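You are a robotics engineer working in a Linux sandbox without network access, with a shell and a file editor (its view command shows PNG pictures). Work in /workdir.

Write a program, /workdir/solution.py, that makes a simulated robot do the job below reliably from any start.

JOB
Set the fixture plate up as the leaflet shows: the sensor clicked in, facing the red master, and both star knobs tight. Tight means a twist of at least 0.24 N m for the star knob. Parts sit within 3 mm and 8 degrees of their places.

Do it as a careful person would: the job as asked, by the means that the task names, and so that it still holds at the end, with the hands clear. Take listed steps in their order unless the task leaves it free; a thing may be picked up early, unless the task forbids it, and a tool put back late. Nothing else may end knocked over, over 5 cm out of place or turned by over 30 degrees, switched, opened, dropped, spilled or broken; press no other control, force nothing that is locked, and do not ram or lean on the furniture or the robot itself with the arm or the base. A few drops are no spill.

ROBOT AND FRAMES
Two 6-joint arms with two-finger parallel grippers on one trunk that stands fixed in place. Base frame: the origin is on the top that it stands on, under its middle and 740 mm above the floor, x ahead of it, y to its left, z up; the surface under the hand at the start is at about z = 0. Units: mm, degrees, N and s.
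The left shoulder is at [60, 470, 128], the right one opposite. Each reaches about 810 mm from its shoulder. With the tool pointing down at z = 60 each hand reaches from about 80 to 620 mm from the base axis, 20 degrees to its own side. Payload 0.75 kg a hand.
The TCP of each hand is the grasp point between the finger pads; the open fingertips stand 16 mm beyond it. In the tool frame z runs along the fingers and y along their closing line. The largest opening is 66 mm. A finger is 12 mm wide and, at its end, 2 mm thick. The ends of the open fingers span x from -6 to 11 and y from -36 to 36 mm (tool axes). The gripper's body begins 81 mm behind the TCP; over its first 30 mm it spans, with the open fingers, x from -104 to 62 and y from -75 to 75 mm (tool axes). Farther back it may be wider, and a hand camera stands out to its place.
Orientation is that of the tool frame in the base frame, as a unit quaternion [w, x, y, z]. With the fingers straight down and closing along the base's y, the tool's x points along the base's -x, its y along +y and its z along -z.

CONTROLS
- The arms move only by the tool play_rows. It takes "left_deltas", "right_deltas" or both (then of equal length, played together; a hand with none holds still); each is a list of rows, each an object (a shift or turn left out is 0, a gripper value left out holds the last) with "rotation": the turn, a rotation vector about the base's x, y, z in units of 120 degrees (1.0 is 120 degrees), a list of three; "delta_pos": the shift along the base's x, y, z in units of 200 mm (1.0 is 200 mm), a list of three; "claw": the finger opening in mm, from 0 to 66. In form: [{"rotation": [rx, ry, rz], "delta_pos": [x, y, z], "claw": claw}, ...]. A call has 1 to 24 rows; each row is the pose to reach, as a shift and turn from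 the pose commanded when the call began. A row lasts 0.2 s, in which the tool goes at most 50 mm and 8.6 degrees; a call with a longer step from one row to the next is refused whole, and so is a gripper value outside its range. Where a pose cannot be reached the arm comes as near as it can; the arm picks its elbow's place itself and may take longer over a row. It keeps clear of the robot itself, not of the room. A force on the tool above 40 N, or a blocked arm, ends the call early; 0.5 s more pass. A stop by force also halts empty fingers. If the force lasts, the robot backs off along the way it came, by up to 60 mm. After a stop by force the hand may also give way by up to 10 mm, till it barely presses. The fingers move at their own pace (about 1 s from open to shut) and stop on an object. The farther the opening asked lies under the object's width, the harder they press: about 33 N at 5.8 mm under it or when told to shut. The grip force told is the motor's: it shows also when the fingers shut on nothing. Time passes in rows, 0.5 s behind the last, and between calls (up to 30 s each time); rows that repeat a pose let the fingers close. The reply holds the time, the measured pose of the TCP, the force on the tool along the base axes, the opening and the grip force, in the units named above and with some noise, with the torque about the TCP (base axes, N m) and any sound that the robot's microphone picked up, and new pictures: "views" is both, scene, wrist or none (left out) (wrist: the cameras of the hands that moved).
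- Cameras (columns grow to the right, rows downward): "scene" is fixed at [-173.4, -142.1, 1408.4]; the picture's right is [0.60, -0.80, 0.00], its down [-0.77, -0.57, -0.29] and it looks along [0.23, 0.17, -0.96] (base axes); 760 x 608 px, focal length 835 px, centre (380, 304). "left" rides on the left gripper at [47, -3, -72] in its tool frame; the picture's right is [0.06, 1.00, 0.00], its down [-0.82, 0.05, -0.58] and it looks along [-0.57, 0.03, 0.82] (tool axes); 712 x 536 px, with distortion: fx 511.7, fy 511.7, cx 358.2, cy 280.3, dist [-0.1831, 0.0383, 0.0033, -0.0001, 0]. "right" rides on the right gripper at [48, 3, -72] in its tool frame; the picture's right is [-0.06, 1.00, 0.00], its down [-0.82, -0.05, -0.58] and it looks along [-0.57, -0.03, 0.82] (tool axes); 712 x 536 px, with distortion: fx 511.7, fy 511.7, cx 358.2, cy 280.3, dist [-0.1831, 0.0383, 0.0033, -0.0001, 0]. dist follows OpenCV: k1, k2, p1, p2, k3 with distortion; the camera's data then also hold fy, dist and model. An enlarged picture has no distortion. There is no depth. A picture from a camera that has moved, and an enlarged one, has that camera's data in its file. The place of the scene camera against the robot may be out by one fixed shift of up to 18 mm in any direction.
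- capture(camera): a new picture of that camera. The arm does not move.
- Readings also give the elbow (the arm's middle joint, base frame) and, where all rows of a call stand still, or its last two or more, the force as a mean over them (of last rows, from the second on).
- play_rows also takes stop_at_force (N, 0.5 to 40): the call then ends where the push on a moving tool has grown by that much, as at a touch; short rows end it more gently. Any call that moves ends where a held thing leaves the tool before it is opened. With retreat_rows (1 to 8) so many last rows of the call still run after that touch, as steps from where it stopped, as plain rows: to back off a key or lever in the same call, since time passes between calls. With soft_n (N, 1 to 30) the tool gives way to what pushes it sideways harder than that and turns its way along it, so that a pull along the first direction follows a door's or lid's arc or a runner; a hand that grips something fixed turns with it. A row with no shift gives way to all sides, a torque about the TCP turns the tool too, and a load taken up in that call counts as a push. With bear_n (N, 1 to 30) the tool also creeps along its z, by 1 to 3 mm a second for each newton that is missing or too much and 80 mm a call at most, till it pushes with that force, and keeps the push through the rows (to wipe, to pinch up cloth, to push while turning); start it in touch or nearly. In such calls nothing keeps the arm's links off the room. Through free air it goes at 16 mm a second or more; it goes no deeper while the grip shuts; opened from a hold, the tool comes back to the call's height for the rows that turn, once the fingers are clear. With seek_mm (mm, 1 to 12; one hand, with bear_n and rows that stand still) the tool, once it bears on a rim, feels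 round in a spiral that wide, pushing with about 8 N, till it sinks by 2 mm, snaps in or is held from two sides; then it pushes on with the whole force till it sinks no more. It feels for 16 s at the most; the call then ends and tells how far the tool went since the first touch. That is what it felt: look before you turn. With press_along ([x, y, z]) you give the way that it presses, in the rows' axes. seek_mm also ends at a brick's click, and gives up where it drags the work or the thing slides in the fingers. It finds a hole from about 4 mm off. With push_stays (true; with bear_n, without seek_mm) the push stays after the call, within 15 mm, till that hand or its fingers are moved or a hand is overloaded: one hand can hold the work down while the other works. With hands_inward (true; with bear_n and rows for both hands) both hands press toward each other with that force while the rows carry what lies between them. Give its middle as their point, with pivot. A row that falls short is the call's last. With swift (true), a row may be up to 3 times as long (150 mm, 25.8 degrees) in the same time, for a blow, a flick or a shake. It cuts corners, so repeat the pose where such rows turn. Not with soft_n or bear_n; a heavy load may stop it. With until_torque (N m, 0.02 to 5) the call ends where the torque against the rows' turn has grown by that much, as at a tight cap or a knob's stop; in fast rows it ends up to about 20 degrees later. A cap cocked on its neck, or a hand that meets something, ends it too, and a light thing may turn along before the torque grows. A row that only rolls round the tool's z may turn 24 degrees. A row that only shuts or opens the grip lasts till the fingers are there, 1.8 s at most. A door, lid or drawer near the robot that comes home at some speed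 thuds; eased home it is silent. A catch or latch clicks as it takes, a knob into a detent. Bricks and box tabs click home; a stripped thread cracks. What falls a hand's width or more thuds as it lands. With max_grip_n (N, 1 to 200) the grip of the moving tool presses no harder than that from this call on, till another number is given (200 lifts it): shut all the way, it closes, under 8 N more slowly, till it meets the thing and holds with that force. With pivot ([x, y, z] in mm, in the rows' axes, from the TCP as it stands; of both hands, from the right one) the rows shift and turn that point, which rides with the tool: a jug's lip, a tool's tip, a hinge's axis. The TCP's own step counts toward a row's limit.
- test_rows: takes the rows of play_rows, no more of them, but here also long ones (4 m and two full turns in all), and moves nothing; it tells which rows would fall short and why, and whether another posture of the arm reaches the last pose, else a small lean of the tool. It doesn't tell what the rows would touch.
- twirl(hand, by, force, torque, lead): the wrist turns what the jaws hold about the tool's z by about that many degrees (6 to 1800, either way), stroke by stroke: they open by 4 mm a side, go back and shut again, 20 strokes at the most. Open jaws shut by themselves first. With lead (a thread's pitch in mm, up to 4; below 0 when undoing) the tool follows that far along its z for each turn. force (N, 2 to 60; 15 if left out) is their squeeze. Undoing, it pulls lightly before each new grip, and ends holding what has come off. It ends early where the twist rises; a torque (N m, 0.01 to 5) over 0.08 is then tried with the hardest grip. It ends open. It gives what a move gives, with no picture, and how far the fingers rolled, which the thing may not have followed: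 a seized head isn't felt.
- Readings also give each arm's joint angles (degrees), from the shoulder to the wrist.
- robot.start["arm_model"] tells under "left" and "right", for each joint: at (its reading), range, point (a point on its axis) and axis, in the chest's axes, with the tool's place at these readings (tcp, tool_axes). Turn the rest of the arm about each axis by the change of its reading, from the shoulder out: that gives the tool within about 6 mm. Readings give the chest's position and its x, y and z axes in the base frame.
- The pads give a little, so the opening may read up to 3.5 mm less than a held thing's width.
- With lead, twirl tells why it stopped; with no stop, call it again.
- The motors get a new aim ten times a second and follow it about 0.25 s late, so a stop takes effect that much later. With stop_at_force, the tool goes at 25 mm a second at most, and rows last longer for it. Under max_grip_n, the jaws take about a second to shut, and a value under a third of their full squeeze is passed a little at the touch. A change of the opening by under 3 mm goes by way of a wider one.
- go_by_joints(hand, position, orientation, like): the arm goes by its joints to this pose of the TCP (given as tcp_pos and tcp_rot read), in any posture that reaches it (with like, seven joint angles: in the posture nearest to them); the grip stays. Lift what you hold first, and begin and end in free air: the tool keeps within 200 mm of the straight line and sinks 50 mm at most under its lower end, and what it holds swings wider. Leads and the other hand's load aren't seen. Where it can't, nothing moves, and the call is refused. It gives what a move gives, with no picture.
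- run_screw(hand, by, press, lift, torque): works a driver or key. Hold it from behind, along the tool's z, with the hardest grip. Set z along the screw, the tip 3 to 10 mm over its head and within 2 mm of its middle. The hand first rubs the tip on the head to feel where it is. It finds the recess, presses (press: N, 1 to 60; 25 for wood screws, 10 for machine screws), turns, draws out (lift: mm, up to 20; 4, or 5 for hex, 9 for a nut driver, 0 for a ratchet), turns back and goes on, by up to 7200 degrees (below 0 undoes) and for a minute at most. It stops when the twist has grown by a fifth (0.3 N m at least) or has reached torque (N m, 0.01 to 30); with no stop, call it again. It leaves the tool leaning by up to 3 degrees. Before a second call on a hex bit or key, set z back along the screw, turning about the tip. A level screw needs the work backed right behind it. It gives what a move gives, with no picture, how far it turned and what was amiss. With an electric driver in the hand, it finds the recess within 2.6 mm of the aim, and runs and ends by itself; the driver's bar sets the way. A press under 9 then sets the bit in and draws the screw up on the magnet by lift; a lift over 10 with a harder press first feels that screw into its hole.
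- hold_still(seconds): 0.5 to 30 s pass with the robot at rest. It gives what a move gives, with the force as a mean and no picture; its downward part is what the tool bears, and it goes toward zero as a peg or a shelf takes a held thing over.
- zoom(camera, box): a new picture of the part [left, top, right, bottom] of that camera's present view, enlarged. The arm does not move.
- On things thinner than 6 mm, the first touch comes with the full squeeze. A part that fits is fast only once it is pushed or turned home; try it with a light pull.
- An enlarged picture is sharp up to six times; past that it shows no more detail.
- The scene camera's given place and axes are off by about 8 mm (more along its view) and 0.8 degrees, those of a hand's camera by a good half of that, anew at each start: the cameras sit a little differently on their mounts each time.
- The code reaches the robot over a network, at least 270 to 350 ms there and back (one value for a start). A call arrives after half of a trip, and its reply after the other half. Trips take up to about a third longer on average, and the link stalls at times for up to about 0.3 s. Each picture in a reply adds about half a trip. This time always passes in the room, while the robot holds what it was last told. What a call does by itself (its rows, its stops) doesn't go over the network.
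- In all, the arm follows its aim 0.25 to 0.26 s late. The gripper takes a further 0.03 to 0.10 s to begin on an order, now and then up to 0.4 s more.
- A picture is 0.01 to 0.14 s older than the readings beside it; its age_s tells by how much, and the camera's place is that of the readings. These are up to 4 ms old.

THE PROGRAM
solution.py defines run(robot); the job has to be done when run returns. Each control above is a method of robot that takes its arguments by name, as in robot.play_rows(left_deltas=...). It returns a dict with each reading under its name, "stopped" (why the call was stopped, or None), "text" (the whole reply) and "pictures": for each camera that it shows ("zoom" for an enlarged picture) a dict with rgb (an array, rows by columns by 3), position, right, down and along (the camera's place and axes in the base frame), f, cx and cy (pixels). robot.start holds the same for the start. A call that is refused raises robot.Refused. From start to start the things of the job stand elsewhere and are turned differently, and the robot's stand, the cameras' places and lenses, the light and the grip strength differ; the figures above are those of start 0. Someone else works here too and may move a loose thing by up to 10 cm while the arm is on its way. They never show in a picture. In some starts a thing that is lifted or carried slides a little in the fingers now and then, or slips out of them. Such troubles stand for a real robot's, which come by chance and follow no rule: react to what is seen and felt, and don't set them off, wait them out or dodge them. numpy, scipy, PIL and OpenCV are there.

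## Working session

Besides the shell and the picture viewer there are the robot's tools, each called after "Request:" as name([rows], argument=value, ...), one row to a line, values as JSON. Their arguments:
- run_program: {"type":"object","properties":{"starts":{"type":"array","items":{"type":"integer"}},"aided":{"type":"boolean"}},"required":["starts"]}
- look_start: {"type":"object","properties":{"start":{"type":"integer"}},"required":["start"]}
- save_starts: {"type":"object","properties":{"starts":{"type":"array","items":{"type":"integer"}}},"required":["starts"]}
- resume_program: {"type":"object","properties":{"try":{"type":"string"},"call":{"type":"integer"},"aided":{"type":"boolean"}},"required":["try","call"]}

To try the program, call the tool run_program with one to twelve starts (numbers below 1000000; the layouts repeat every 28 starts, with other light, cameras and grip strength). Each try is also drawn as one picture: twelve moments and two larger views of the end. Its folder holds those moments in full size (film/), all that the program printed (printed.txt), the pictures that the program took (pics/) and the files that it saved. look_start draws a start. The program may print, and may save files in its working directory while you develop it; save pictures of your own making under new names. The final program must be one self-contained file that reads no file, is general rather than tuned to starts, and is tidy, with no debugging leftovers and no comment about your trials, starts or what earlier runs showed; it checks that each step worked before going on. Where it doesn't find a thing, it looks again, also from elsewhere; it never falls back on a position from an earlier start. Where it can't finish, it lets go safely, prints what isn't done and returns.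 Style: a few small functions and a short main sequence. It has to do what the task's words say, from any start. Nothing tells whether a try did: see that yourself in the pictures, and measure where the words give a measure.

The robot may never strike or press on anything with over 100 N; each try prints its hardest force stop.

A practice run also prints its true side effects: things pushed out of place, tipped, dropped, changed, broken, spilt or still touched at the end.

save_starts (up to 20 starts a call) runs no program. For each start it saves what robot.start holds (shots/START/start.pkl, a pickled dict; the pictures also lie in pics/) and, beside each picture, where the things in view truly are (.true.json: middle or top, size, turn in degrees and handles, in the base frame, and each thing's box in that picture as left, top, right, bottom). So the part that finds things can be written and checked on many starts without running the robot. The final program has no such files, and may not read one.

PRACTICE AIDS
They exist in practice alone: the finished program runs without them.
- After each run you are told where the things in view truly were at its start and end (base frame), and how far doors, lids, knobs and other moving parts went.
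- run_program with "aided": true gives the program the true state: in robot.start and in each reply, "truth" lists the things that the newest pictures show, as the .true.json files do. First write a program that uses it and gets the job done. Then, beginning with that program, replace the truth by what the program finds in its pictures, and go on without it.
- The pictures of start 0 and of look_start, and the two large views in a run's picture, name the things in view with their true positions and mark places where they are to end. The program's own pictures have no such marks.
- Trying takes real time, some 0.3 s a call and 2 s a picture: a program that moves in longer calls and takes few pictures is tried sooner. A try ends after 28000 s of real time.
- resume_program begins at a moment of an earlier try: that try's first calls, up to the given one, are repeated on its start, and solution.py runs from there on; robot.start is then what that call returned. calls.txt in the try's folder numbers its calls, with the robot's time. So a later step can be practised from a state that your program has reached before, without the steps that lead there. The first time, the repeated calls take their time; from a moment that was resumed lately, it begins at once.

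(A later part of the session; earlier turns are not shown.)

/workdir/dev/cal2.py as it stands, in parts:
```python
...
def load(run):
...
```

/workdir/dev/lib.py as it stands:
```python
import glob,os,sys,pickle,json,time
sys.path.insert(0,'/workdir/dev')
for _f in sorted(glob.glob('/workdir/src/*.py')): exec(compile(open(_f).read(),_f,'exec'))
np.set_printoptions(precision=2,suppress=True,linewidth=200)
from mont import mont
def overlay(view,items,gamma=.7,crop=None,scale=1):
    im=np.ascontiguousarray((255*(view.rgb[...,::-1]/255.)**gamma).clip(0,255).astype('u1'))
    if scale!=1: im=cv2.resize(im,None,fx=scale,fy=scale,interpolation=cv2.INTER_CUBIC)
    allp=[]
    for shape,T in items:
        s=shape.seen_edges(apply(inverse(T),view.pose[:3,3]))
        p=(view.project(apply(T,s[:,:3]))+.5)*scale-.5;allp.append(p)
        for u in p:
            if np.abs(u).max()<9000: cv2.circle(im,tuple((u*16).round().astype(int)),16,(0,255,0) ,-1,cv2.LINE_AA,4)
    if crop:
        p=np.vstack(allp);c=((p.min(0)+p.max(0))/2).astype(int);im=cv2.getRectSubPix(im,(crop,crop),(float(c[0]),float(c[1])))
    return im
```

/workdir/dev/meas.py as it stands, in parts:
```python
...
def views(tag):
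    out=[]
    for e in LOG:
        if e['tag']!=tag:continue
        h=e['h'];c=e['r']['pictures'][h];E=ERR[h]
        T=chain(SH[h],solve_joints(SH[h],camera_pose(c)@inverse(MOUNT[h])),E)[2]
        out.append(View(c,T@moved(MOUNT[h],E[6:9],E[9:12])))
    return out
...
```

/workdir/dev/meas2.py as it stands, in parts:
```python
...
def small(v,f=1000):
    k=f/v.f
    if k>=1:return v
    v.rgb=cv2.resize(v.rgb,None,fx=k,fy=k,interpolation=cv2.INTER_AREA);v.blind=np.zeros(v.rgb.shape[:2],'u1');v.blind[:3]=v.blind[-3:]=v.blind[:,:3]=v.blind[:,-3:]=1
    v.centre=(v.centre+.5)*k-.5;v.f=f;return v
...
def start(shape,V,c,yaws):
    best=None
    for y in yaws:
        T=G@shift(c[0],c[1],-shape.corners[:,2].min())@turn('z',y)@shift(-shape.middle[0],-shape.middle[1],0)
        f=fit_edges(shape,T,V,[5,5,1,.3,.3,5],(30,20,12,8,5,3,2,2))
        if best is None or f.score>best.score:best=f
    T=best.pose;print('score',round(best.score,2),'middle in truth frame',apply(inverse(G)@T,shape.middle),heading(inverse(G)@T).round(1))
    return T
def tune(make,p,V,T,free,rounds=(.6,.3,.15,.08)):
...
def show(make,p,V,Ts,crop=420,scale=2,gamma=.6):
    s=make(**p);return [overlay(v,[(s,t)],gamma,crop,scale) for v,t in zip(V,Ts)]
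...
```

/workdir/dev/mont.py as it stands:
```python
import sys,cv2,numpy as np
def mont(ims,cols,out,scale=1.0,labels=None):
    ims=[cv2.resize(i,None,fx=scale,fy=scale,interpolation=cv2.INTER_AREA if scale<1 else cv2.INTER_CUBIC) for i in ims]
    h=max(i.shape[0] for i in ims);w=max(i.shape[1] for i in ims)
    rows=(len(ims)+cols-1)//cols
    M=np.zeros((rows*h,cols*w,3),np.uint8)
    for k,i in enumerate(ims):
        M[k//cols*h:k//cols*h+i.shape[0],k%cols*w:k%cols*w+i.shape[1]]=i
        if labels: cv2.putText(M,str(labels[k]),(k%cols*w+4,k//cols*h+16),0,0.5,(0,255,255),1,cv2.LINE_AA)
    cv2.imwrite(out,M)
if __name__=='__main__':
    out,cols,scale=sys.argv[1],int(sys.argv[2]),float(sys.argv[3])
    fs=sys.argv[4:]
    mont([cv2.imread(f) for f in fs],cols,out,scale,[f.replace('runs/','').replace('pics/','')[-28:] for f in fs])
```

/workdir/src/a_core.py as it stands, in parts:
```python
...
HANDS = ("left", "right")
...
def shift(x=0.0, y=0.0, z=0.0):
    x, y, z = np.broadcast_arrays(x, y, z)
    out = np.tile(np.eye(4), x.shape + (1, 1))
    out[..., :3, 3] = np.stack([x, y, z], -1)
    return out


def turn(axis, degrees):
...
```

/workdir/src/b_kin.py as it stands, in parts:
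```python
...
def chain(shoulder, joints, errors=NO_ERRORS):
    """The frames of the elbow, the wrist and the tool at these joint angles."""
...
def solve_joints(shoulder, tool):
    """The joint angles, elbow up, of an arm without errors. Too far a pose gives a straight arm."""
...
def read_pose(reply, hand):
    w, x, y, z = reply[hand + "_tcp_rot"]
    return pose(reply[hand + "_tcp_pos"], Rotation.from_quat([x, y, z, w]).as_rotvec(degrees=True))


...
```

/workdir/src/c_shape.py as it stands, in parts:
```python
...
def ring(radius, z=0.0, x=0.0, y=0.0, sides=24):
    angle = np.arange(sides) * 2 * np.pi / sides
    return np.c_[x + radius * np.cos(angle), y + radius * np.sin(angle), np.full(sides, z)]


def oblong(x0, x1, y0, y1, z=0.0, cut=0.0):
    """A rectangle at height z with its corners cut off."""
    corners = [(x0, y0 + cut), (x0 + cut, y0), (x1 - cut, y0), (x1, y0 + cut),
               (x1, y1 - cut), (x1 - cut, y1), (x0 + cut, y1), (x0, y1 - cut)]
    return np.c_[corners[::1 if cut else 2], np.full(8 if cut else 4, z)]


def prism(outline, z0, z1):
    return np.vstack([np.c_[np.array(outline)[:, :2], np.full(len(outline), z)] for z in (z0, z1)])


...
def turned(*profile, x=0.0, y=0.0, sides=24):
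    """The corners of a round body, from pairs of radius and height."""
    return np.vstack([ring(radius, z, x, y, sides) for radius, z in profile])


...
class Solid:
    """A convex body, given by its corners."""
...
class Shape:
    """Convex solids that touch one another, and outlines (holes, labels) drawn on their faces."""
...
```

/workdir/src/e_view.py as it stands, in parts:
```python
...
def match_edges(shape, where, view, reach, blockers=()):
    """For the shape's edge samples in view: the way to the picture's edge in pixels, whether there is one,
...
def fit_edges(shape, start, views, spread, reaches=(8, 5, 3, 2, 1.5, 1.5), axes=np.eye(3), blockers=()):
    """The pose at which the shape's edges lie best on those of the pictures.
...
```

View /workdir/tmp/a.png

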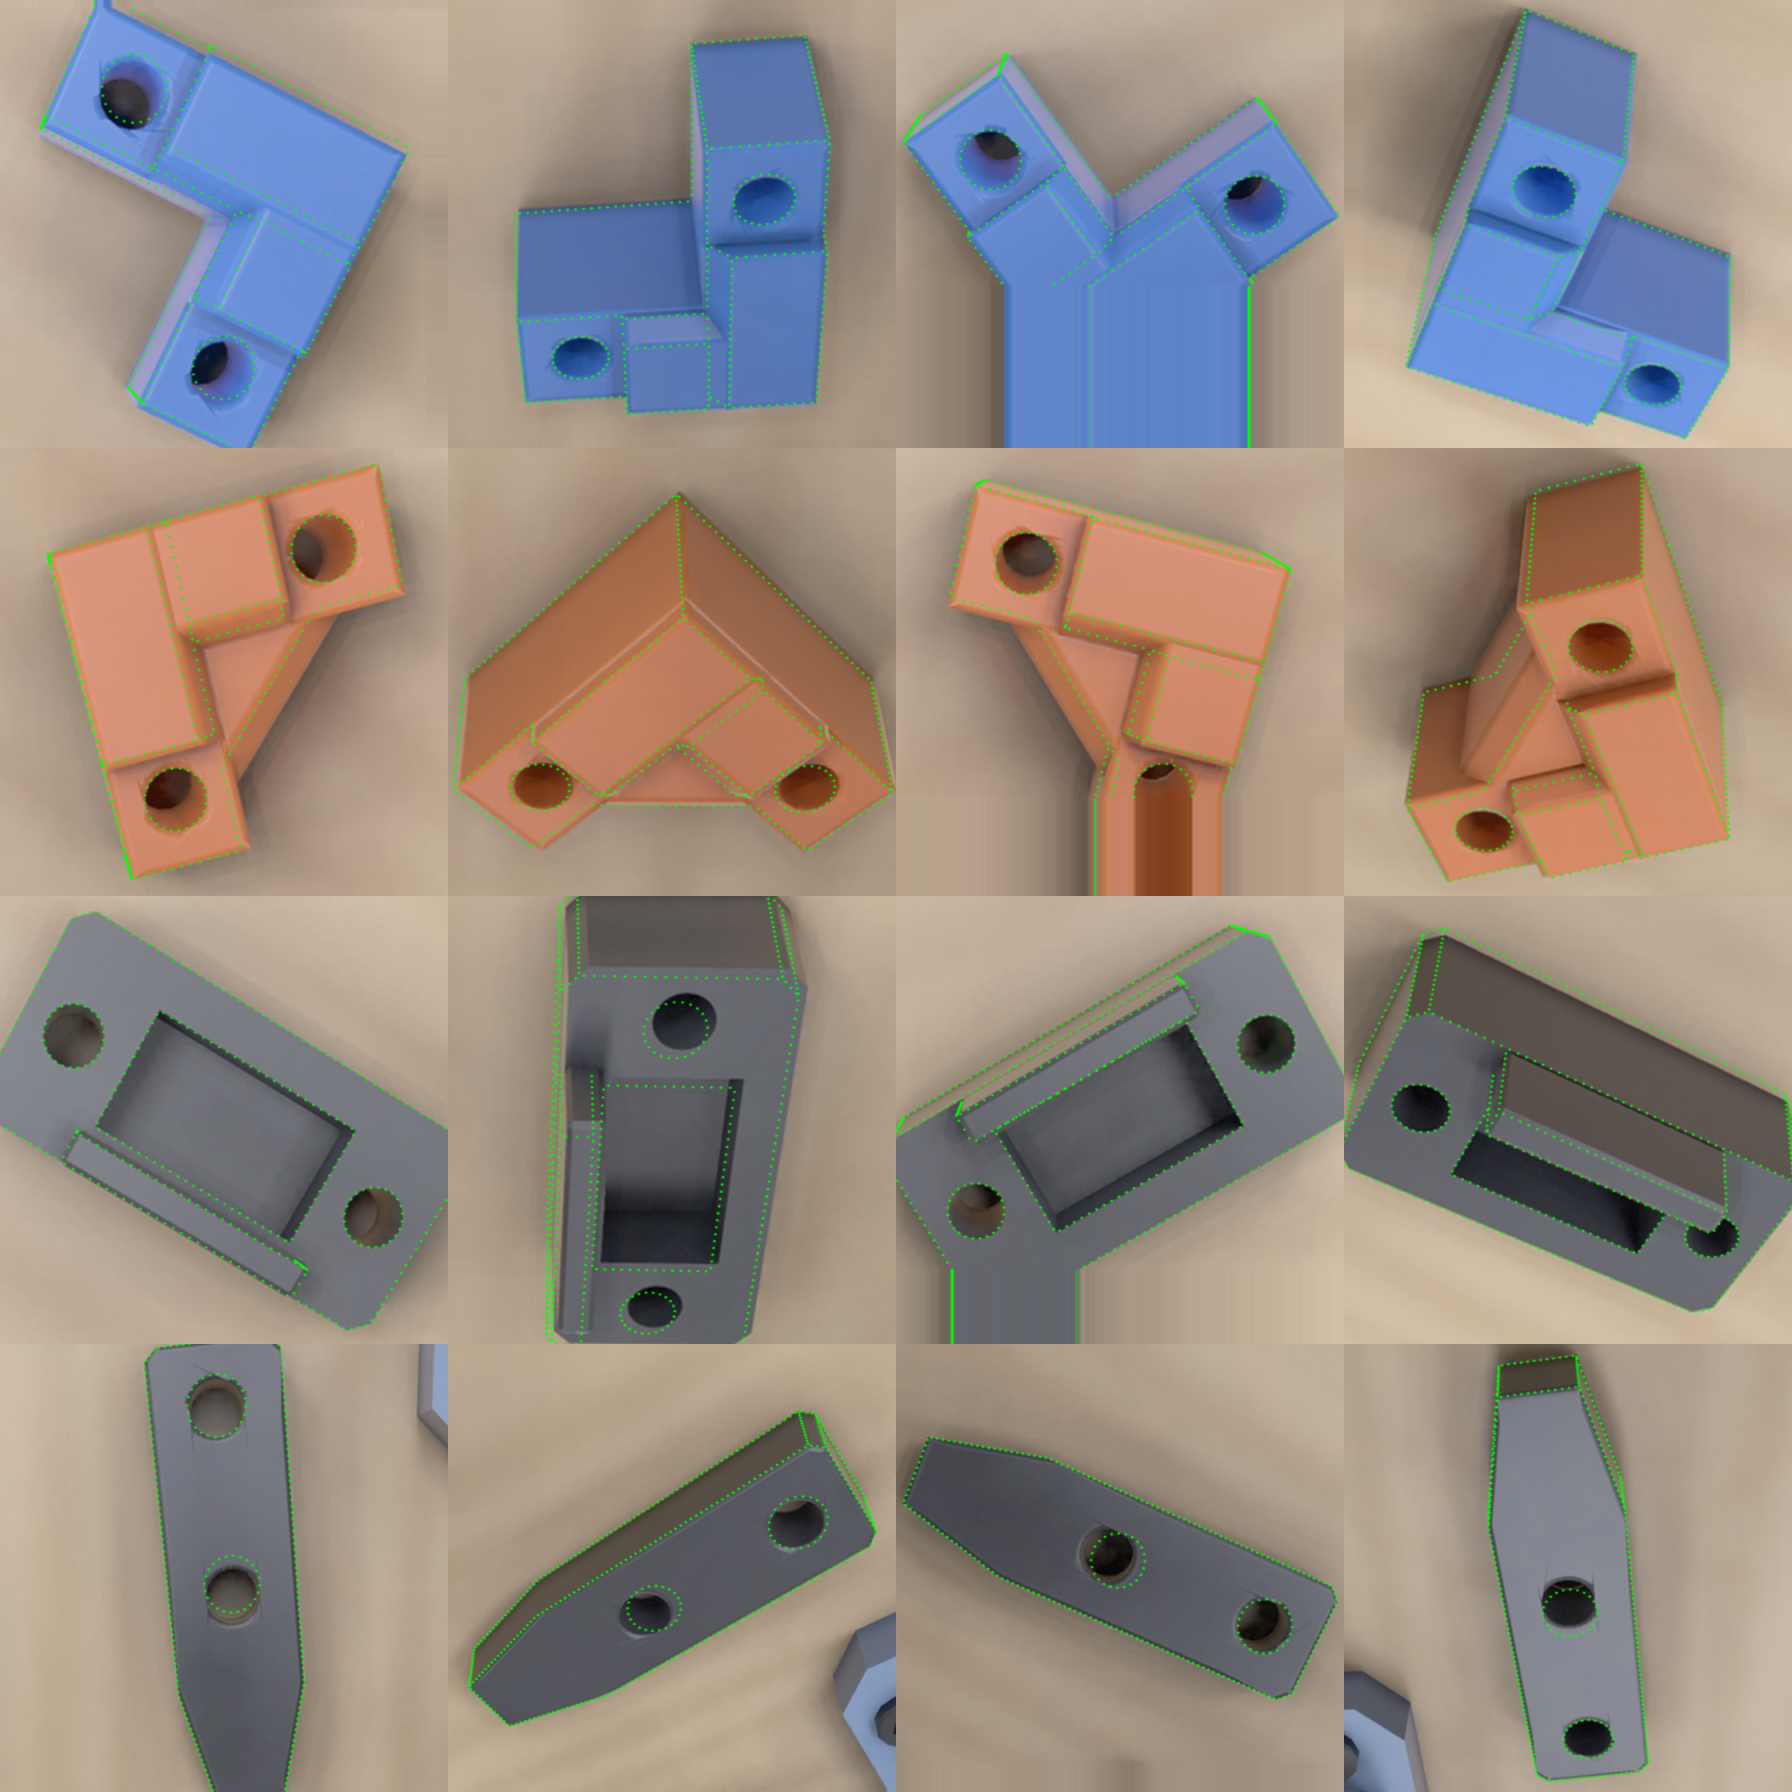

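```bash
cd /workdir; cat > dev/meas3.py <<'EOF'
exec(open('/workdir/dev/meas2.py').read().split("if __name__=='__main__':\n    import")[0])
import inspect
def locator(w=12,L=22,h=21,H=24,l=9.5,c=2,c2=3,hole=15,hw=5.5,r=3.3,web=0,webh=21,webc=2):
    S=[Solid(box(-w,0,-w,L,0,h)),Solid(box(0,L,-w,0,0,h)),
       Solid(np.vstack([oblong(-w,0,-w,l,h),oblong(-w,-c,-w,l,H)])),Solid(np.vstack([oblong(0,l,-w,0,h),oblong(0,l,-w,-c,H)]))]
    if web:S.append(Solid(np.vstack([prism([(0,0),(web,0),(0,web)],0,webh-c2),prism([(0,0),(web-webc,0),(0,web-webc)],0,webh)])))
    return Shape(S,[ring(r,h,hole,-hw),ring(r,h,-hw,hole)],1.0)
def pin(R=8,r=4,s=10,H=24,c=1,tip=1):
    return Shape([Solid(turned((r-tip,0),(r,tip),(r,s))),Solid(turned((R,s),(R,H-c),(R-c,H)))],[],1.0)
def post(R=9,r=4,s=10,t=44,H=54,c=1,c2=.6):
    return Shape([Solid(turned((r-c,0),(r,c),(r,s))),Solid(turned((R,s),(R,t-c2),(R-c2,t))),Solid(turned((r,t),(r,H-c),(r-c,H)))],[],1.0)
def sensor(a=6.5,b=12,h=33,H=41,cut=1.5,r=4,c=.8,w0=17,w1=27,wb=8,ly=8,l=2,lh=1):
    win=np.array([(-a,wb,w0),(-a,-wb,w0),(-a,-wb,w1),(-a,wb,w1)])
    return Shape([Solid(box(-a,a,-b,b,0,h,cut)),Solid(turned((r,h),(r,H-c),(r-c,H))),Solid(box(-l,l,-ly-l,-ly+l,h,h+lh))],[win],1.0)
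def master(a=40,b=55,h=16,cut=2.5,big=14,R=13,H=52,g=32,c=1.5,r=8,x0=-33,x1=-20,lb=20,ly=0):
    o=[(-a,b-big),(-a,-b+cut),(-a+cut,-b),(a-cut,-b),(a,-b+cut),(a,b-cut),(a-cut,b),(-a+big,b)]
    return Shape([Solid(prism(o,0,h)),Solid(turned((r,h),(r,g))),Solid(turned((R,g),(R,H-c),(R-c,H)))],[oblong(x0,x1,ly-lb,ly+lb,h)],1.5)
def knob(R=16,r=4,core=12,z0=9,H=25,cap=7,hub=8):
    S=[Solid(turned((hub,0),(hub,z0))),Solid(turned((core,z0),(core,H)))]
    for k in range(6):S.append(Solid(turned((r,z0),(r,H),x=(R-r)*np.cos(k*np.pi/3),y=(R-r)*np.sin(k*np.pi/3),sides=12)))
    return Shape(S,[ring(cap,H)],1.0)
if __name__=='__main__':
    ims=[]
    for tag,make,c,yaws,p0 in(('blue',locator,(403,315),(99,),{}),('orange',locator,(365,232),(-130,),dict(web=14)),('holder',holder,(219,493),(184,),dict(h=16,H=27,cut=2,hy=19,r=3.3,p0=-6.9,p1=6.9,pb=12.4)),('strap',strap,(197,-159),(-86,),dict(back=40,nose=36,t=16,r=4.7,r2=4.7,cut=2)),
      ('pin',pin,(300,328),(0,),{}),('post',post,(144,332),(0,),{}),('sensor',sensor,(252,429),(-75,105),{}),('master',master,(224,-361),(108,-72),{}),('knob',knob,(267,-183),(6,),{})):
        if tag not in sys.argv:continue
        V=[small(v) for v in views(tag)];p={k:v.default for k,v in inspect.signature(make).parameters.items()};p.update(p0)
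        T=start(make(**p),V,(c[0],c[1]-1.3),yaws)
        p,Ts=tune(make,p,V,T,[k for k in p if not(k.startswith('web') and tag=='blue')],(1,.5,.2,.1) if tag in('post','sensor','master','knob','pin') else (.3,.15,.08))
        o=show(make,p,V,Ts,400,{'master':.9,'strap':1,'pin':2,'knob':1.7}.get(tag,1.3));ims+=[o[1],o[3]]
    mont(ims,4,sys.argv[1],.9)
EOF
python3 dev/meas3.py tmp/b.png blue orange holder strap > tmp/o1 & python3 dev/meas3.py tmp/a.png pin post sensor master knob; wait; cat tmp/o1
```

```text
score 0.48 middle in truth frame [299.83 326.26  12.17] 0.9
0.831 {'R': 8, 'r': 4, 's': 11.8, 'H': 24, 'c': 0.9, 'tip': 1.4} z 0.1
score 0.26 middle in truth frame [144.25 330.31  26.27] -4.7
0.519 {'R': 9, 'r': 4.1, 's': 10.2, 't': 43.9, 'H': 53.9, 'c': 1.2, 'c2': 0.4} z -1.07
score 0.4 middle in truth frame [251.85 428.66  21.36] -75.8
0.794 {'a': 6.5, 'b': 12, 'h': 33.2, 'H': 41.3, 'cut': 1.0, 'r': 4, 'c': 0.6, 'w0': 13, 'w1': 25.2, 'wb': 8, 'ly': 8, 'l': 2, 'lh': 1.6} z 0.45
score 0.45 middle in truth frame [ 223.14 -362.04   29.33] 108.3
0.88 {'a': 40, 'b': 55.1, 'h': 16.2, 'cut': 4.0, 'big': 15.0, 'R': 14, 'H': 48.9, 'g': 29.0, 'c': 2.0, 'r': 8, 'x0': -33.9, 'x1': -22.6, 'lb': 17.1, 'ly': 0} z 3.17
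score 0.4 middle in truth frame [ 267.03 -183.72   13.23] 5.9
0.638 {'R': 16, 'r': 5.0, 'core': 13.2, 'z0': 13.9, 'H': 25.1, 'cap': 7, 'hub': 8.8} z -0.99
score 0.38 middle in truth frame [402.96 313.25  11.32] 98.9
0.627 {'w': 12, 'L': 22.08, 'h': 20.84, 'H': 23.77, 'l': 10.1, 'c': 1.85, 'c2': 3, 'hole': 15.15, 'hw': 5.5, 'r': 3.22, 'web': 0, 'webh': 21, 'webc': 2} z -0.63
score 0.49 middle in truth frame [365.09 230.47  11.78] -130.6
0.655 {'w': 12, 'L': 22, 'h': 21, 'H': 24.0, 'l': 9.5, 'c': 2, 'c2': 4.5, 'hole': 15.08, 'hw': 5.5, 'r': 3.3, 'web': 13.78, 'webh': 21, 'webc': 2} z -0.29
score 0.38 middle in truth frame [218.45 491.69  14.29] -175.9
0.664 {'a': 12, 'b': 25.08, 'cut': 1.93, 'h': 16.23, 'H': 27.61, 'x0': 8.5, 'x1': 11.35, 'wb': 14, 'hy': 19.08, 'hx': 0, 'r': 3.3, 'p0': -6.9, 'p1': 6.98, 'pb': 12.4} z 0.51
score 0.67 middle in truth frame [ 196.79 -159.85    6.56] -85.9
0.864 {'back': 40, 'nose': 35.92, 'w': 11, 'nw': 6, 't': 15.93, 'h': 11.77, 'r': 4.62, 'r2': 4.55, 'd': 30, 'cut': 2.08} z 0.66
```

View /workdir/tmp/a.png

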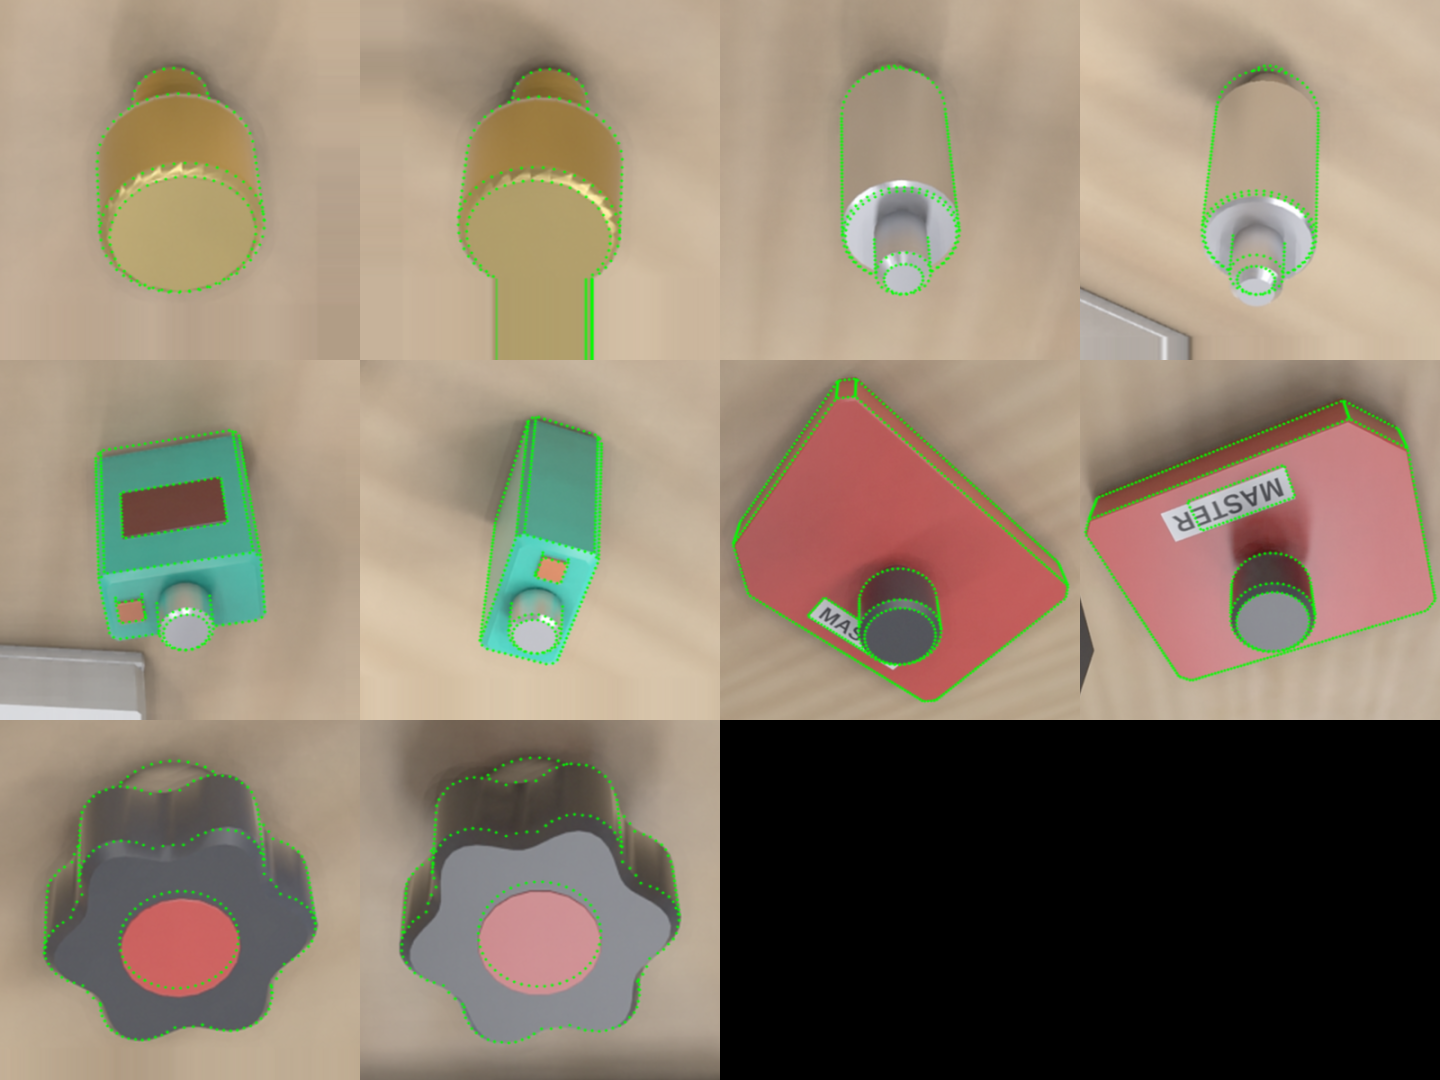

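```bash
cd /workdir; cat > dev/meas4.py <<'EOF'
exec(open('/workdir/dev/meas2.py').read().split("if __name__=='__main__':\n    import")[0])
import inspect
LOG=pickle.load(open('runs/007_start0/log.pkl','rb'))
def plate(ax=26.3,ay=61.7,bx=46.6,by=41.4,hx=61.7,hy=19,dh=10,dr=3,dc=1,sh=52,sy=72,sc=1,x0=-64,x1=77,y1=119,cut=4,t=16,X0=-71,X1=81,Y1=138,C=8,px=24,py=42,qy=102,rr=6):
    S=[Solid(box(x0,x1,-y1,y1,-t,0,cut)),Solid(box(X0,X1,-Y1,Y1,-32,-t,C))]
    for x,y in[(a*u,b*v) for u,v in((ax,ay),(bx,by)) for a in(1,-1) for b in(1,-1)]+[(hx,hy),(hx,-hy)]:
        S.append(Solid(turned((dr,0),(dr,dh-dc),(dr-dc,dh),x=x,y=y,sides=12)))
    for y in(sy,-sy):S.append(Solid(turned((4,0),(4,sh-sc),(4-sc,sh),y=y,sides=12)))
    return Shape(S,[ring(rr,0,x,y) for x,y in[(0,qy),(0,-qy)]+[(a*px,b*py) for a in(-1,0,1) for b in(1,-1)]],2.5)
V=views('plate')[::5];p={k:v.default for k,v in inspect.signature(plate).parameters.items()}
T=shift(308.9,-5.4,32.5)@turn('z',-1)
def tune2(p,free,rounds):
    Ts=[T]*len(V)
    def ev(p,r):
        s=plate(**p);tot=0;n=0
        for v,t in zip(V,Ts):
            o,f,_=match_edges(s,t,v,r*2);tot+=(f*np.exp(-.5*(o/r)**2)).sum();n+=len(o)
        return tot/n
    for d in rounds:
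        r=max(.7,d*2.5);s=plate(**p)
        Ts=[fit_edges(s,T,[v],[.3,.3,.2,.1,.1,.1],(3,2,1.5)).pose for v in V]
        for k in free:
            cur=ev(p,r)
            for sg in(1,-1):
                for _ in range(6):
                    q={**p,k:round(p[k]+sg*d,2)};e=ev(q,r)
                    if e>cur+1e-5:p,cur=q,e
                    else:break
        print(round(cur,3),p,flush=True)
    return p,Ts
p,Ts=tune2(p,[k for k in p],(1,.4,.15))
mont([overlay(V[i],[(plate(**p),Ts[i])],1,None,1.2) for i in(2,9)],2,'tmp/a.png',1)
EOF
time python3 dev/meas4.py
```

```text
0.829 {'ax': 26.3, 'ay': 61.7, 'bx': 47.6, 'by': 41.4, 'hx': 61.7, 'hy': 19, 'dh': 10, 'dr': 3, 'dc': 1, 'sh': 52, 'sy': 72, 'sc': 1, 'x0': -64, 'x1': 78, 'y1': 120, 'cut': 4, 't': 17, 'X0': -70, 'X1': 81, 'Y1': 138, 'C': 8, 'px': 24, 'py': 42, 'qy': 102, 'rr': 6}
0.768 {'ax': 26.7, 'ay': 62.1, 'bx': 47.2, 'by': 41.8, 'hx': 62.1, 'hy': 19, 'dh': 10.8, 'dr': 3, 'dc': 1.4, 'sh': 52, 'sy': 72, 'sc': 1, 'x0': -64, 'x1': 78, 'y1': 120, 'cut': 4, 't': 17, 'X0': -70, 'X1': 80.6, 'Y1': 138, 'C': 7.6, 'px': 24, 'py': 42, 'qy': 102, 'rr': 6}
0.747 {'ax': 26.55, 'ay': 62.1, 'bx': 47.05, 'by': 41.65, 'hx': 62.1, 'hy': 19, 'dh': 10.8, 'dr': 3.15, 'dc': 1.4, 'sh': 51.85, 'sy': 72, 'sc': 1.15, 'x0': -64, 'x1': 78, 'y1': 120, 'cut': 4, 't': 17.15, 'X0': -69.85, 'X1': 80.75, 'Y1': 138.15, 'C': 7.6, 'px': 24, 'py': 42, 'qy': 102, 'rr': 6.15}
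real	2m30.277s
user	2m15.153s
sys	0m1.752s
```

View /workdir/tmp/a.png

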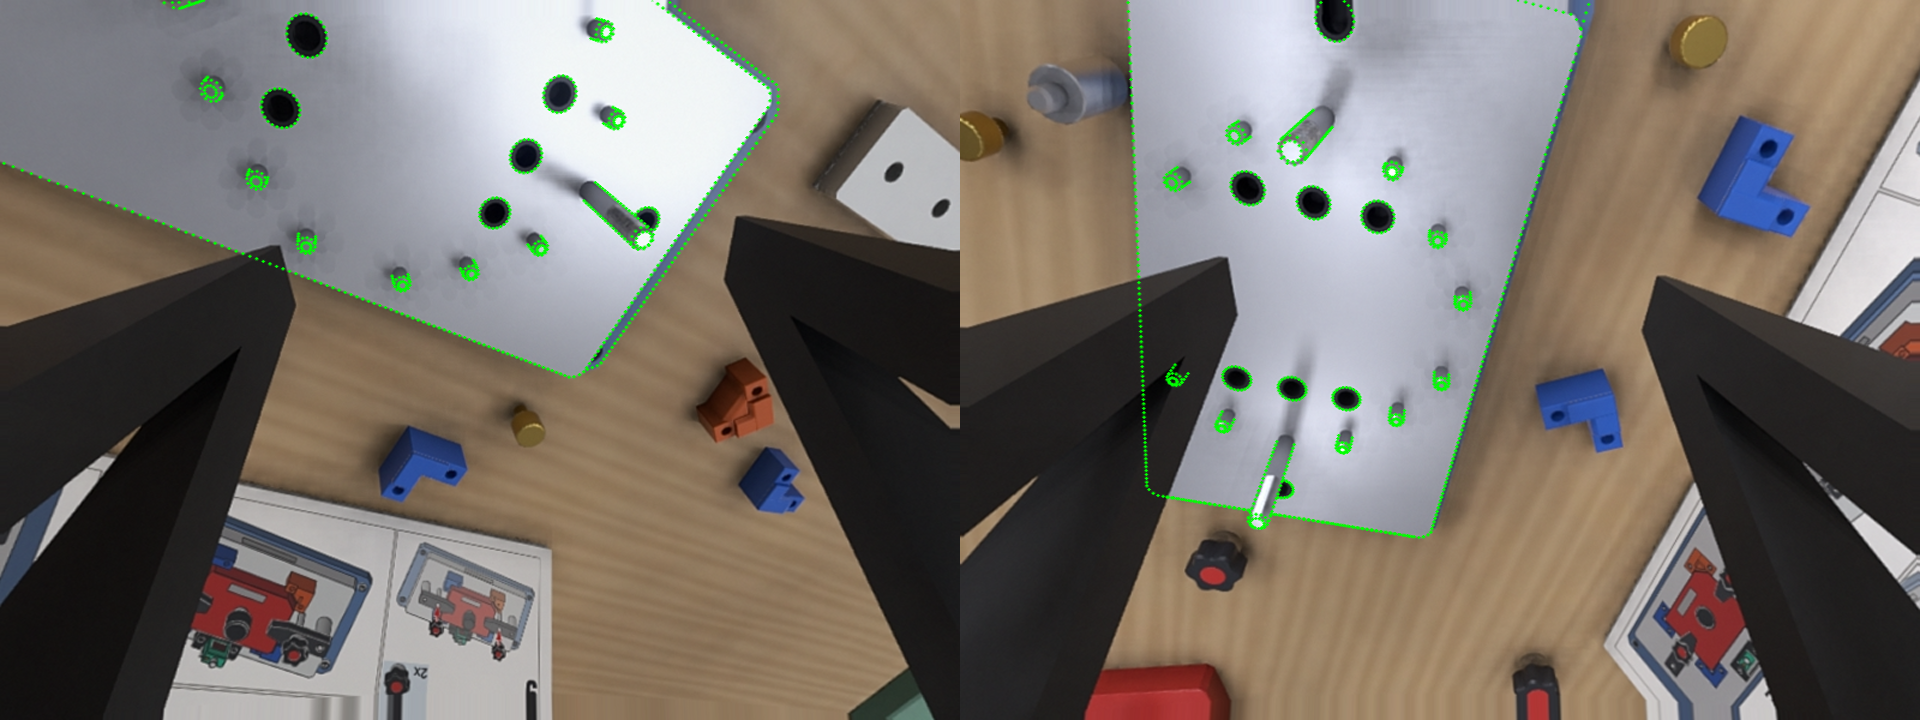

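```bash
cd /workdir; cat dev/cal2.py | sed -n 1,22p; ls runs/008_start11 runs/009_start11; sed -n '/^def run/,$p' runs/009_start11/solution.py; python3 - <<'EOF'
import pickle
for r in('007_start0','008_start11','009_start11'):
    try:
        L=pickle.load(open(f'/workdir/runs/{r}/log.pkl','rb'));print(r,len(L),L[5].keys(),set(e['tag'] for e in L))
    except Exception as e:print(e)
print({k:v for k,v in L[5]['r'].items() if k!='pictures'})
EOF
```

```text
import sys;sys.path.insert(0,'dev')
from cal1 import *
def tool(e):
    r=e['r'];q=r[e['h']+'_tcp_rot'];return np.array(r[e['h']+'_tcp_pos']),Rot.from_quat([*q[1:],q[0]]).as_matrix()
def grav(h,q):
    p,R,A,P=fk(h,q,True);g=np.array([0,0,-9.81e-3])
    e,w=P[2],P[3]
    ms=[(1,(P[1]+e)/2*.4+e*.6,.8),(2,e+(w-e)*.35,.32),(3,e+(w-e)*.85,.41),(4,w+R[:,2]*45,.12),(5,w+R[:,2]*95,.55)]
    return np.array([sum(A[j]@np.cross(c-P[j],g*m) for k,c,m in ms if k>=j) for j in range(6)])
def load(run):
    C,out=pickle.load(open(f'tmp/{run}.pkl','rb'));D=[]
    mount={}
    for h in('left','right'):
        E=[(tool(e),c) for e,c,M,x in out if e['h']==h]
        mount[h]=(np.mean([R.T@(c['position']-p) for (p,R),c in E],0),Rot.from_matrix([R.T@camR(c) for (p,R),c in E]).mean().as_matrix())
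        print('mount spread',np.std([R.T@(c['position']-p) for (p,R),c in E],0),mount[h][0])
    for e,c,M,x in out:
        h=e['h'];R=camR(c)@mount[h][1].T;p=c['position']-R@mount[h][0]
        q=ik(h,p,R);qc=ik(h,e['cp'],e['cR'])
        D.append(dict(h=h,q=q,qc=qc,g=grav(h,q),M=M,x=x,c=c,e=e))
    return C,D,mount
if __name__=='__main__':
runs/008_start11:
calls.txt
film
film.png
pics
printed.txt
solution.py

runs/009_start11:
calls.txt
film
film.png
o.npy
pics
printed.txt
solution.py
def run(robot):
    A=Arm(robot,'right')
    P=np.array([300,-120,90.]);yaw=30
    r=robot.go_by_joints(hand='right',position=list(P),orientation=list(np.roll(Rot.from_matrix(Rz(yaw)@DOWN).as_quat(),1)))
    A.take(r);A.cp=np.array(P,float);A.cR=Rz(yaw)@DOWN
    u=(P-SH['right'])*[1,1,0];u/=np.linalg.norm(u);B=np.array([u,np.cross([0,0,1],u),[0,0,1]])
    out=[]
    def rep(tag):
        out.append(np.r_[B@(A.cp-P),B@(A.p-P),B@Rot.from_matrix(A.R@A.cR.T).as_rotvec(degrees=True),B@A.r['right_contact_force'],A.r['clock']])
    rep('')
    for i in range(6): A.go(P);rep('')
    for i in range(3): A.go(P,hold=4);rep('')
    for k in (1,0,2):
        for i in list(range(1,16))+list(range(14,-1,-1)): A.go(P+B[k]*i*.5);rep('')
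    for i in range(8):
        A.go(P+[0,0,20]);A.go(P);rep('')
    np.save('o.npy',out)
007_start0 87 dict_keys(['tag', 'h', 'r', 'cp', 'cR']) {None, 'plate'}
[Errno 2] No such file or directory: '/workdir/runs/008_start11/log.pkl'
[Errno 2] No such file or directory: '/workdir/runs/009_start11/log.pkl'
{'stopped': None, 'text': "clock: 26.7\nleft_tcp_pos: [298.9, 599.7, 250.4]\nleft_tcp_rot: [-0.001, -0.173, 0.985, -0.006]\nleft_contact_force: [1.4, 0.4, 1.0]\nleft_mean force: [1.28, 0.45, 0.12]\nleft_ft_torque: [0.05, 0.0, 0.0]\nleft_width: 65.8\nleft_grasp_force: 0.2\nleft_joint angles: [-29.0, -16.3, 0.0, 102.9, 0.7, 93.6, -9.1]\nleft_elbow: [39.2, 459.5, 432.3]\nright_tcp_pos: [290.8, -29.8, 157.7]\nright_tcp_rot: [0.01, -0.002, 0.997, 0.077]\nright_contact_force: [3.7, 6.8, 0.3]\nright_mean force: [4.0, 6.71, 0.63]\nright_ft_torque: [0.01, 0.0, 0.0]\nright_width: 66.0\nright_grasp_force: 0.1\nright_joint angles: [61.0, 22.4, 0.0, 72.9, 3.4, 76.5, 60.2]\nright_elbow: [142.1, -318.1, 385.4]\nright joints allow a turn about the tool's z of: [110.0, -230.0]\nchest position: [-0.0, -0.0, 127.9]\nchest axes: [[1.0, 0.0, 0.0], [0.0, 1.0, 0.0], [0.0, 0.0, 1.0]]", 'clock': 26.7, 'left_tcp_pos': [298.9, 599.7, 250.4], 'left_tcp_rot': [-0.001, -0.173, 0.985, -0.006], 'left_contact_force': [1.4, 0.4, 1.0], 'left_mean force': [1.28, 0.45, 0.12], 'left_ft_torque': [0.05, 0.0, 0.0], 'left_width': 65.8, 'left_grasp_force': 0.2, 'left_joint angles': [-29.0, -16.3, 0.0, 102.9, 0.7, 93.6, -9.1], 'left_elbow': [39.2, 459.5, 432.3], 'right_tcp_pos': [290.8, -29.8, 157.7], 'right_tcp_rot': [0.01, -0.002, 0.997, 0.077], 'right_contact_force': [3.7, 6.8, 0.3], 'right_mean force': [4.0, 6.71, 0.63], 'right_ft_torque': [0.01, 0.0, 0.0], 'right_width': 66.0, 'right_grasp_force': 0.1, 'right_joint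 angles': [61.0, 22.4, 0.0, 72.9, 3.4, 76.5, 60.2], 'right_elbow': [142.1, -318.1, 385.4], "right joints allow a turn about the tool's z of": [110.0, -230.0], 'chest position': [-0.0, -0.0, 127.9], 'chest axes': [[1.0, 0.0, 0.0], [0.0, 1.0, 0.0], [0.0, 0.0, 1.0]]}
```

```bash
cd /workdir; cat > dev/lag.py <<'EOF'
exec(open('/workdir/dev/lib.py').read())
SH={'left':np.array([60,470,128.]),'right':np.array([60,-470,128.])}
def lever(sh,q):
    e,w,t=chain(sh,q);u=np.array([np.cos(np.radians(q[0])),np.sin(np.radians(q[0])),0])
    E,W,Z=(e[:3,3]-sh)@u,(w[:3,3]-e[:3,3])@u,t[:3,2]@u*100
    return np.array([E,W,Z])/300
for run in('007_start0','007_start11'):
  L=pickle.load(open(f'runs/{run}/log.pkl','rb'))
  for h in HANDS:
    Q=[];C=[]
    for e in L:
        if e['h']!=h:continue
        T=np.eye(4);T[:3,:3]=e['cR'];T[:3,3]=e['cp']
        C.append(solve_joints(SH[h],T));Q.append(solve_joints(SH[h],read_pose(e['r'],h)))
    Q,C=np.array(Q),np.array(C);D=np.diff(C,axis=0);Q,C=Q[1:],C[1:];lag=C-Q;V=np.array([lever(SH[h],q) for q in Q])
    print(run,h,len(Q))
    for j in range(6):
        m=np.abs(D[:,j])>2.5
        X=np.c_[np.sign(D[:,j]),np.ones(len(D)),V] if j in(1,2) else np.c_[np.sign(D[:,j]),np.ones(len(D))]
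        k=np.linalg.lstsq(X[m],lag[m,j],rcond=None)[0];print('  j',j+1,m.sum(),k,'res',np.std((lag[:,j]-X@k)[m]).round(2),'up',np.percentile(lag[m&(D[:,j]>0),j],[0,50,100]),'down',np.percentile(lag[m&(D[:,j]<0),j],[0,50,100]))
EOF
python3 dev/lag.py; python3 -c "
import numpy as np;np.set_printoptions(precision=1,suppress=True,linewidth=200)
o=np.load('runs/009_start11/o.npy')
for k,n in((1,10),(0,40),(2,70)):print(o[n:n+30,k]);print(o[n:n+30,3+k])
print(o[100:,3:6].T)"
```

```text
007_start0 left 43
  j 1 23 [ 0.07 -0.07] res 0.31 up [-0.36 -0.15  0.43] down [-0.66 -0.04  0.34]
  j 2 29 [  0.88  20.22  -2.88 -19.51  -7.55] res 0.47 up [-1.88 -0.08  0.55] down [-2.48 -1.12 -0.6 ]
  j 3 31 [ 0.34 -1.48  3.41 -0.11  7.18] res 1.2 up [-0.38  0.2   3.05] down [-1.56  0.13  3.08]
  j 4 24 [0.28 0.23] res 0.73 up [-0.59  0.81  1.27] down [-1.3   0.05  0.96]
  j 5 28 [-0.11 -0.64] res 1.05 up [-2.67 -0.65  0.65] down [-2.95 -0.11  0.56]
  j 6 31 [ 0.01 -0.01] res 0.44 up [-0.6 -0.1  0.8] down [-1.18  0.08  0.63]
007_start0 right 42
  j 1 24 [-0.01  0.26] res 0.24 up [-0.44  0.26  0.63] down [-0.18  0.32  0.52]
  j 2 29 [ 1.04  1.45 -2.45 -0.49  2.21] res 0.84 up [-1.87  0.66  1.46] down [-2.41 -1.06  0.  ]
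  j 3 31 [ 0.47  3.61  0.77 -3.93 -0.09] res 1.64 up [-1.69  0.23  2.61] down [-2.49 -1.05  3.82]
  j 4 26 [ 0.3  -0.92] res 1.56 up [-1.26 -0.54  0.23] down [-8.03 -1.15  1.1 ]
  j 5 24 [ 0.36 -1.13] res 1.35 up [-2.34 -0.44  1.28] down [-3.64 -1.98  0.77]
  j 6 30 [-0.35  0.61] res 1.48 up [-1.09  0.24  1.27] down [-0.33  0.34  8.29]
007_start11 left 43
  j 1 30 [-0.    0.05] res 0.42 up [-0.65 -0.19  1.08] down [-0.68  0.14  0.6 ]
  j 2 28 [ 0.61  0.92 -1.9  -0.94 -4.07] res 0.28 up [-0.82 -0.1   0.27] down [-1.87 -1.14 -0.06]
  j 3 30 [ 0.37 -2.74  0.6   2.66  3.48] res 0.45 up [-0.22  0.28  1.3 ] down [-1.04 -0.4   0.54]
  j 4 28 [0.08 0.1 ] res 0.73 up [-0.72 -0.19  1.44] down [-1.23  0.46  0.79]
  j 5 26 [ 0.16 -0.54] res 0.6 up [-1.38 -0.36  0.3 ] down [-1.89 -0.53  0.35]
  j 6 30 [-0.02 -0.04] res 0.67 up [-1.41 -0.18  1.15] down [-1.44 -0.03  1.27]
007_start11 right 42
  j 1 26 [-0.04  0.13] res 0.29 up [-0.38  0.07  0.52] down [-0.37  0.26  0.54]
  j 2 26 [ 0.89 -9.02 -2.22  9.61  2.78] res 1.11 up [-5.15  0.01  1.25] down [-3.33 -1.48 -0.47]
  j 3 32 [  0.31  19.6    1.06 -20.09  -6.62] res 1.93 up [-0.84  0.16  3.13] down [-3.07 -0.2   9.47]
  j 4 27 [ 0.19 -0.1 ] res 0.97 up [-0.96 -0.01  1.25] down [-3.47 -0.2   0.93]
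  j 5 28 [ 0.19 -0.47] res 1.43 up [-5.57 -0.08  1.6 ] down [-3.01 -0.18  0.81]
  j 6 29 [0.19 0.24] res 0.71 up [-0.47  0.29  3.31] down [-0.84  0.07  0.81]
[0.5 1.  1.5 2.  2.5 3.  3.5 4.  4.5 5.  5.5 6.  6.5 7.  7.5 7.  6.5 6.  5.5 5.  4.5 4.  3.5 3.  2.5 2.  1.5 1.  0.5 0. ]
[ 0.1  0.2  0.2  0.4  0.7  2.2  2.2  2.8  3.4  4.3  4.3  4.3  6.   6.   6.6  6.6  6.6  6.7  6.6  6.7  6.3  6.3  4.7  4.3  3.6  2.8  2.3  2.1  1.1 -0.2]
[ 0.5  1.   1.5  2.   2.5  3.   3.5  4.   4.5  5.   5.5  6.   6.5  7.   7.5  7.   6.5  6.   5.5  5.   4.5  4.   3.5  3.   2.5  2.   1.5  1.   0.5 -0. ]
[-2.8 -2.8 -2.8 -2.4 -2.2 -0.6  0.8  0.9  1.1  1.3  1.6  1.8  2.4  2.7  3.1  3.3  3.1  3.2  3.2  3.1  2.8  2.6  1.9  0.9  0.8  0.  -0.1 -0.2 -1.6 -2. ]
[0.5 1.  1.5 2.  2.5 3.  3.5 4.  4.5 5.  5.5 6.  6.5 7.  7.5 7.  6.5 6.  5.5 5.  4.5 4.  3.5 3.  2.5 2.  1.5 1.  0.5 0. ]
[-10.9 -10.8 -10.6 -10.4 -10.3 -10.1  -9.9  -9.5  -9.2  -9.   -8.9  -8.5  -8.2  -7.8  -7.5  -7.2  -6.7  -6.5  -6.3  -6.3  -6.3  -6.   -6.   -6.   -6.7  -6.7  -7.4  -7.5  -7.6  -7.6]
[[-0.7 -2.2 -3.1 -1.7 -3.6 -3.7 -2.3 -1.1]
 [-0.2  1.2  1.4  1.5  0.9  1.   0.6  0.8]
 [-1.6 -3.8 -5.2 -1.8 -2.3 -1.9 -2.2 -1.2]]
```

```bash
cd /workdir; python3 - <<'EOF'
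import pickle,numpy as np
for s in(0,1,5,13,19,33,40,47):
    S=pickle.load(open(f'shots/{s}/start.pkl','rb'))
    m=S['arm_model']['left']
    if s==0:print(S.keys(),m)
    print(s,S['chest position'],S['left_tcp_pos'],S['right_tcp_pos'],S['left_width'],[j['point'] for j in m['joints'][:2]] if isinstance(m,dict) and 'joints' in m else '')
EOF
python3 dev/mont.py tmp/a.png 5 0.36 $(for i in 1 2 3 4 5 6 7 9 11 13; do ls shots/$i/pics/000_scene.png; done)
```

```text
dict_keys(['stopped', 'text', 'clock', 'left_tcp_pos', 'left_tcp_rot', 'left_contact_force', 'left_ft_torque', 'left_width', 'left_grasp_force', 'left_joint angles', 'left_elbow', 'right_tcp_pos', 'right_tcp_rot', 'right_contact_force', 'right_ft_torque', 'right_width', 'right_grasp_force', 'right_joint angles', 'right_elbow', 'chest position', 'chest axes', 'pictures', 'arm_model']) {'at': [31.46, -2.01, 0.0, 88.82, -0.04, 94.06, 31.34], 'range': [[-175.0, 175.0], [-104.0, 70.0], [0.0, 0.0], [2.0, 178.0], [-175.0, 175.0], [-105.0, 126.0], [-175.0, 175.0]], 'point': [[60.0, 470.0, -48.0], [60.0, 470.0, 0.0], [60.0, 470.0, 0.0], [101.8, 444.4, 301.9], [272.1, 340.2, 313.1], [357.3, 288.1, 318.7], [355.9, 289.0, 213.9]], 'axis': [[0.0, 0.0, -1.0], [0.522, 0.853, 0.0], [0.0, 0.0, 0.0], [0.522, 0.853, 0.0], [-0.8516, 0.5212, -0.0557], [0.5219, 0.853, 0.0006], [0.0126, -0.0084, 0.9999]], 'slides': [False, False, False, False, False, False, False], 'tcp': [354.8, 289.8, 118.9], 'tool_axes': [[-0.9999, 0.0013, 0.0118], [0.0014, 1.0, 0.0084], [-0.0118, 0.0084, -0.9999]]}
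0 [-0.0, -0.0, 127.9] [354.7, 289.7, 246.9] [346.2, -69.8, 244.6] 65.8 
1 [0.0, 0.2, 128.2] [351.6, 226.1, 246.1] [337.4, -104.7, 270.0] 65.9 
5 [0.1, 0.1, 128.0] [344.2, 75.3, 245.2] [308.5, -171.8, 268.8] 66.0 
13 [-0.1, -0.0, 128.0] [307.7, 172.9, 246.0] [337.0, -104.8, 266.8] 66.0 
19 [0.0, 0.2, 127.8] [343.1, 80.9, 244.9] [314.9, -159.7, 270.1] 66.0 
33 [0.3, -0.1, 128.0] [281.1, 63.6, 285.2] [321.2, -146.9, 245.6] 66.0 
40 [0.0, 0.1, 128.1] [328.9, 355.9, 247.0] [395.6, -470.2, 203.6] 66.0 
47 [0.1, 0.0, 128.1] [325.2, 136.7, 245.6] [351.2, -225.7, 246.7] 65.9 
```

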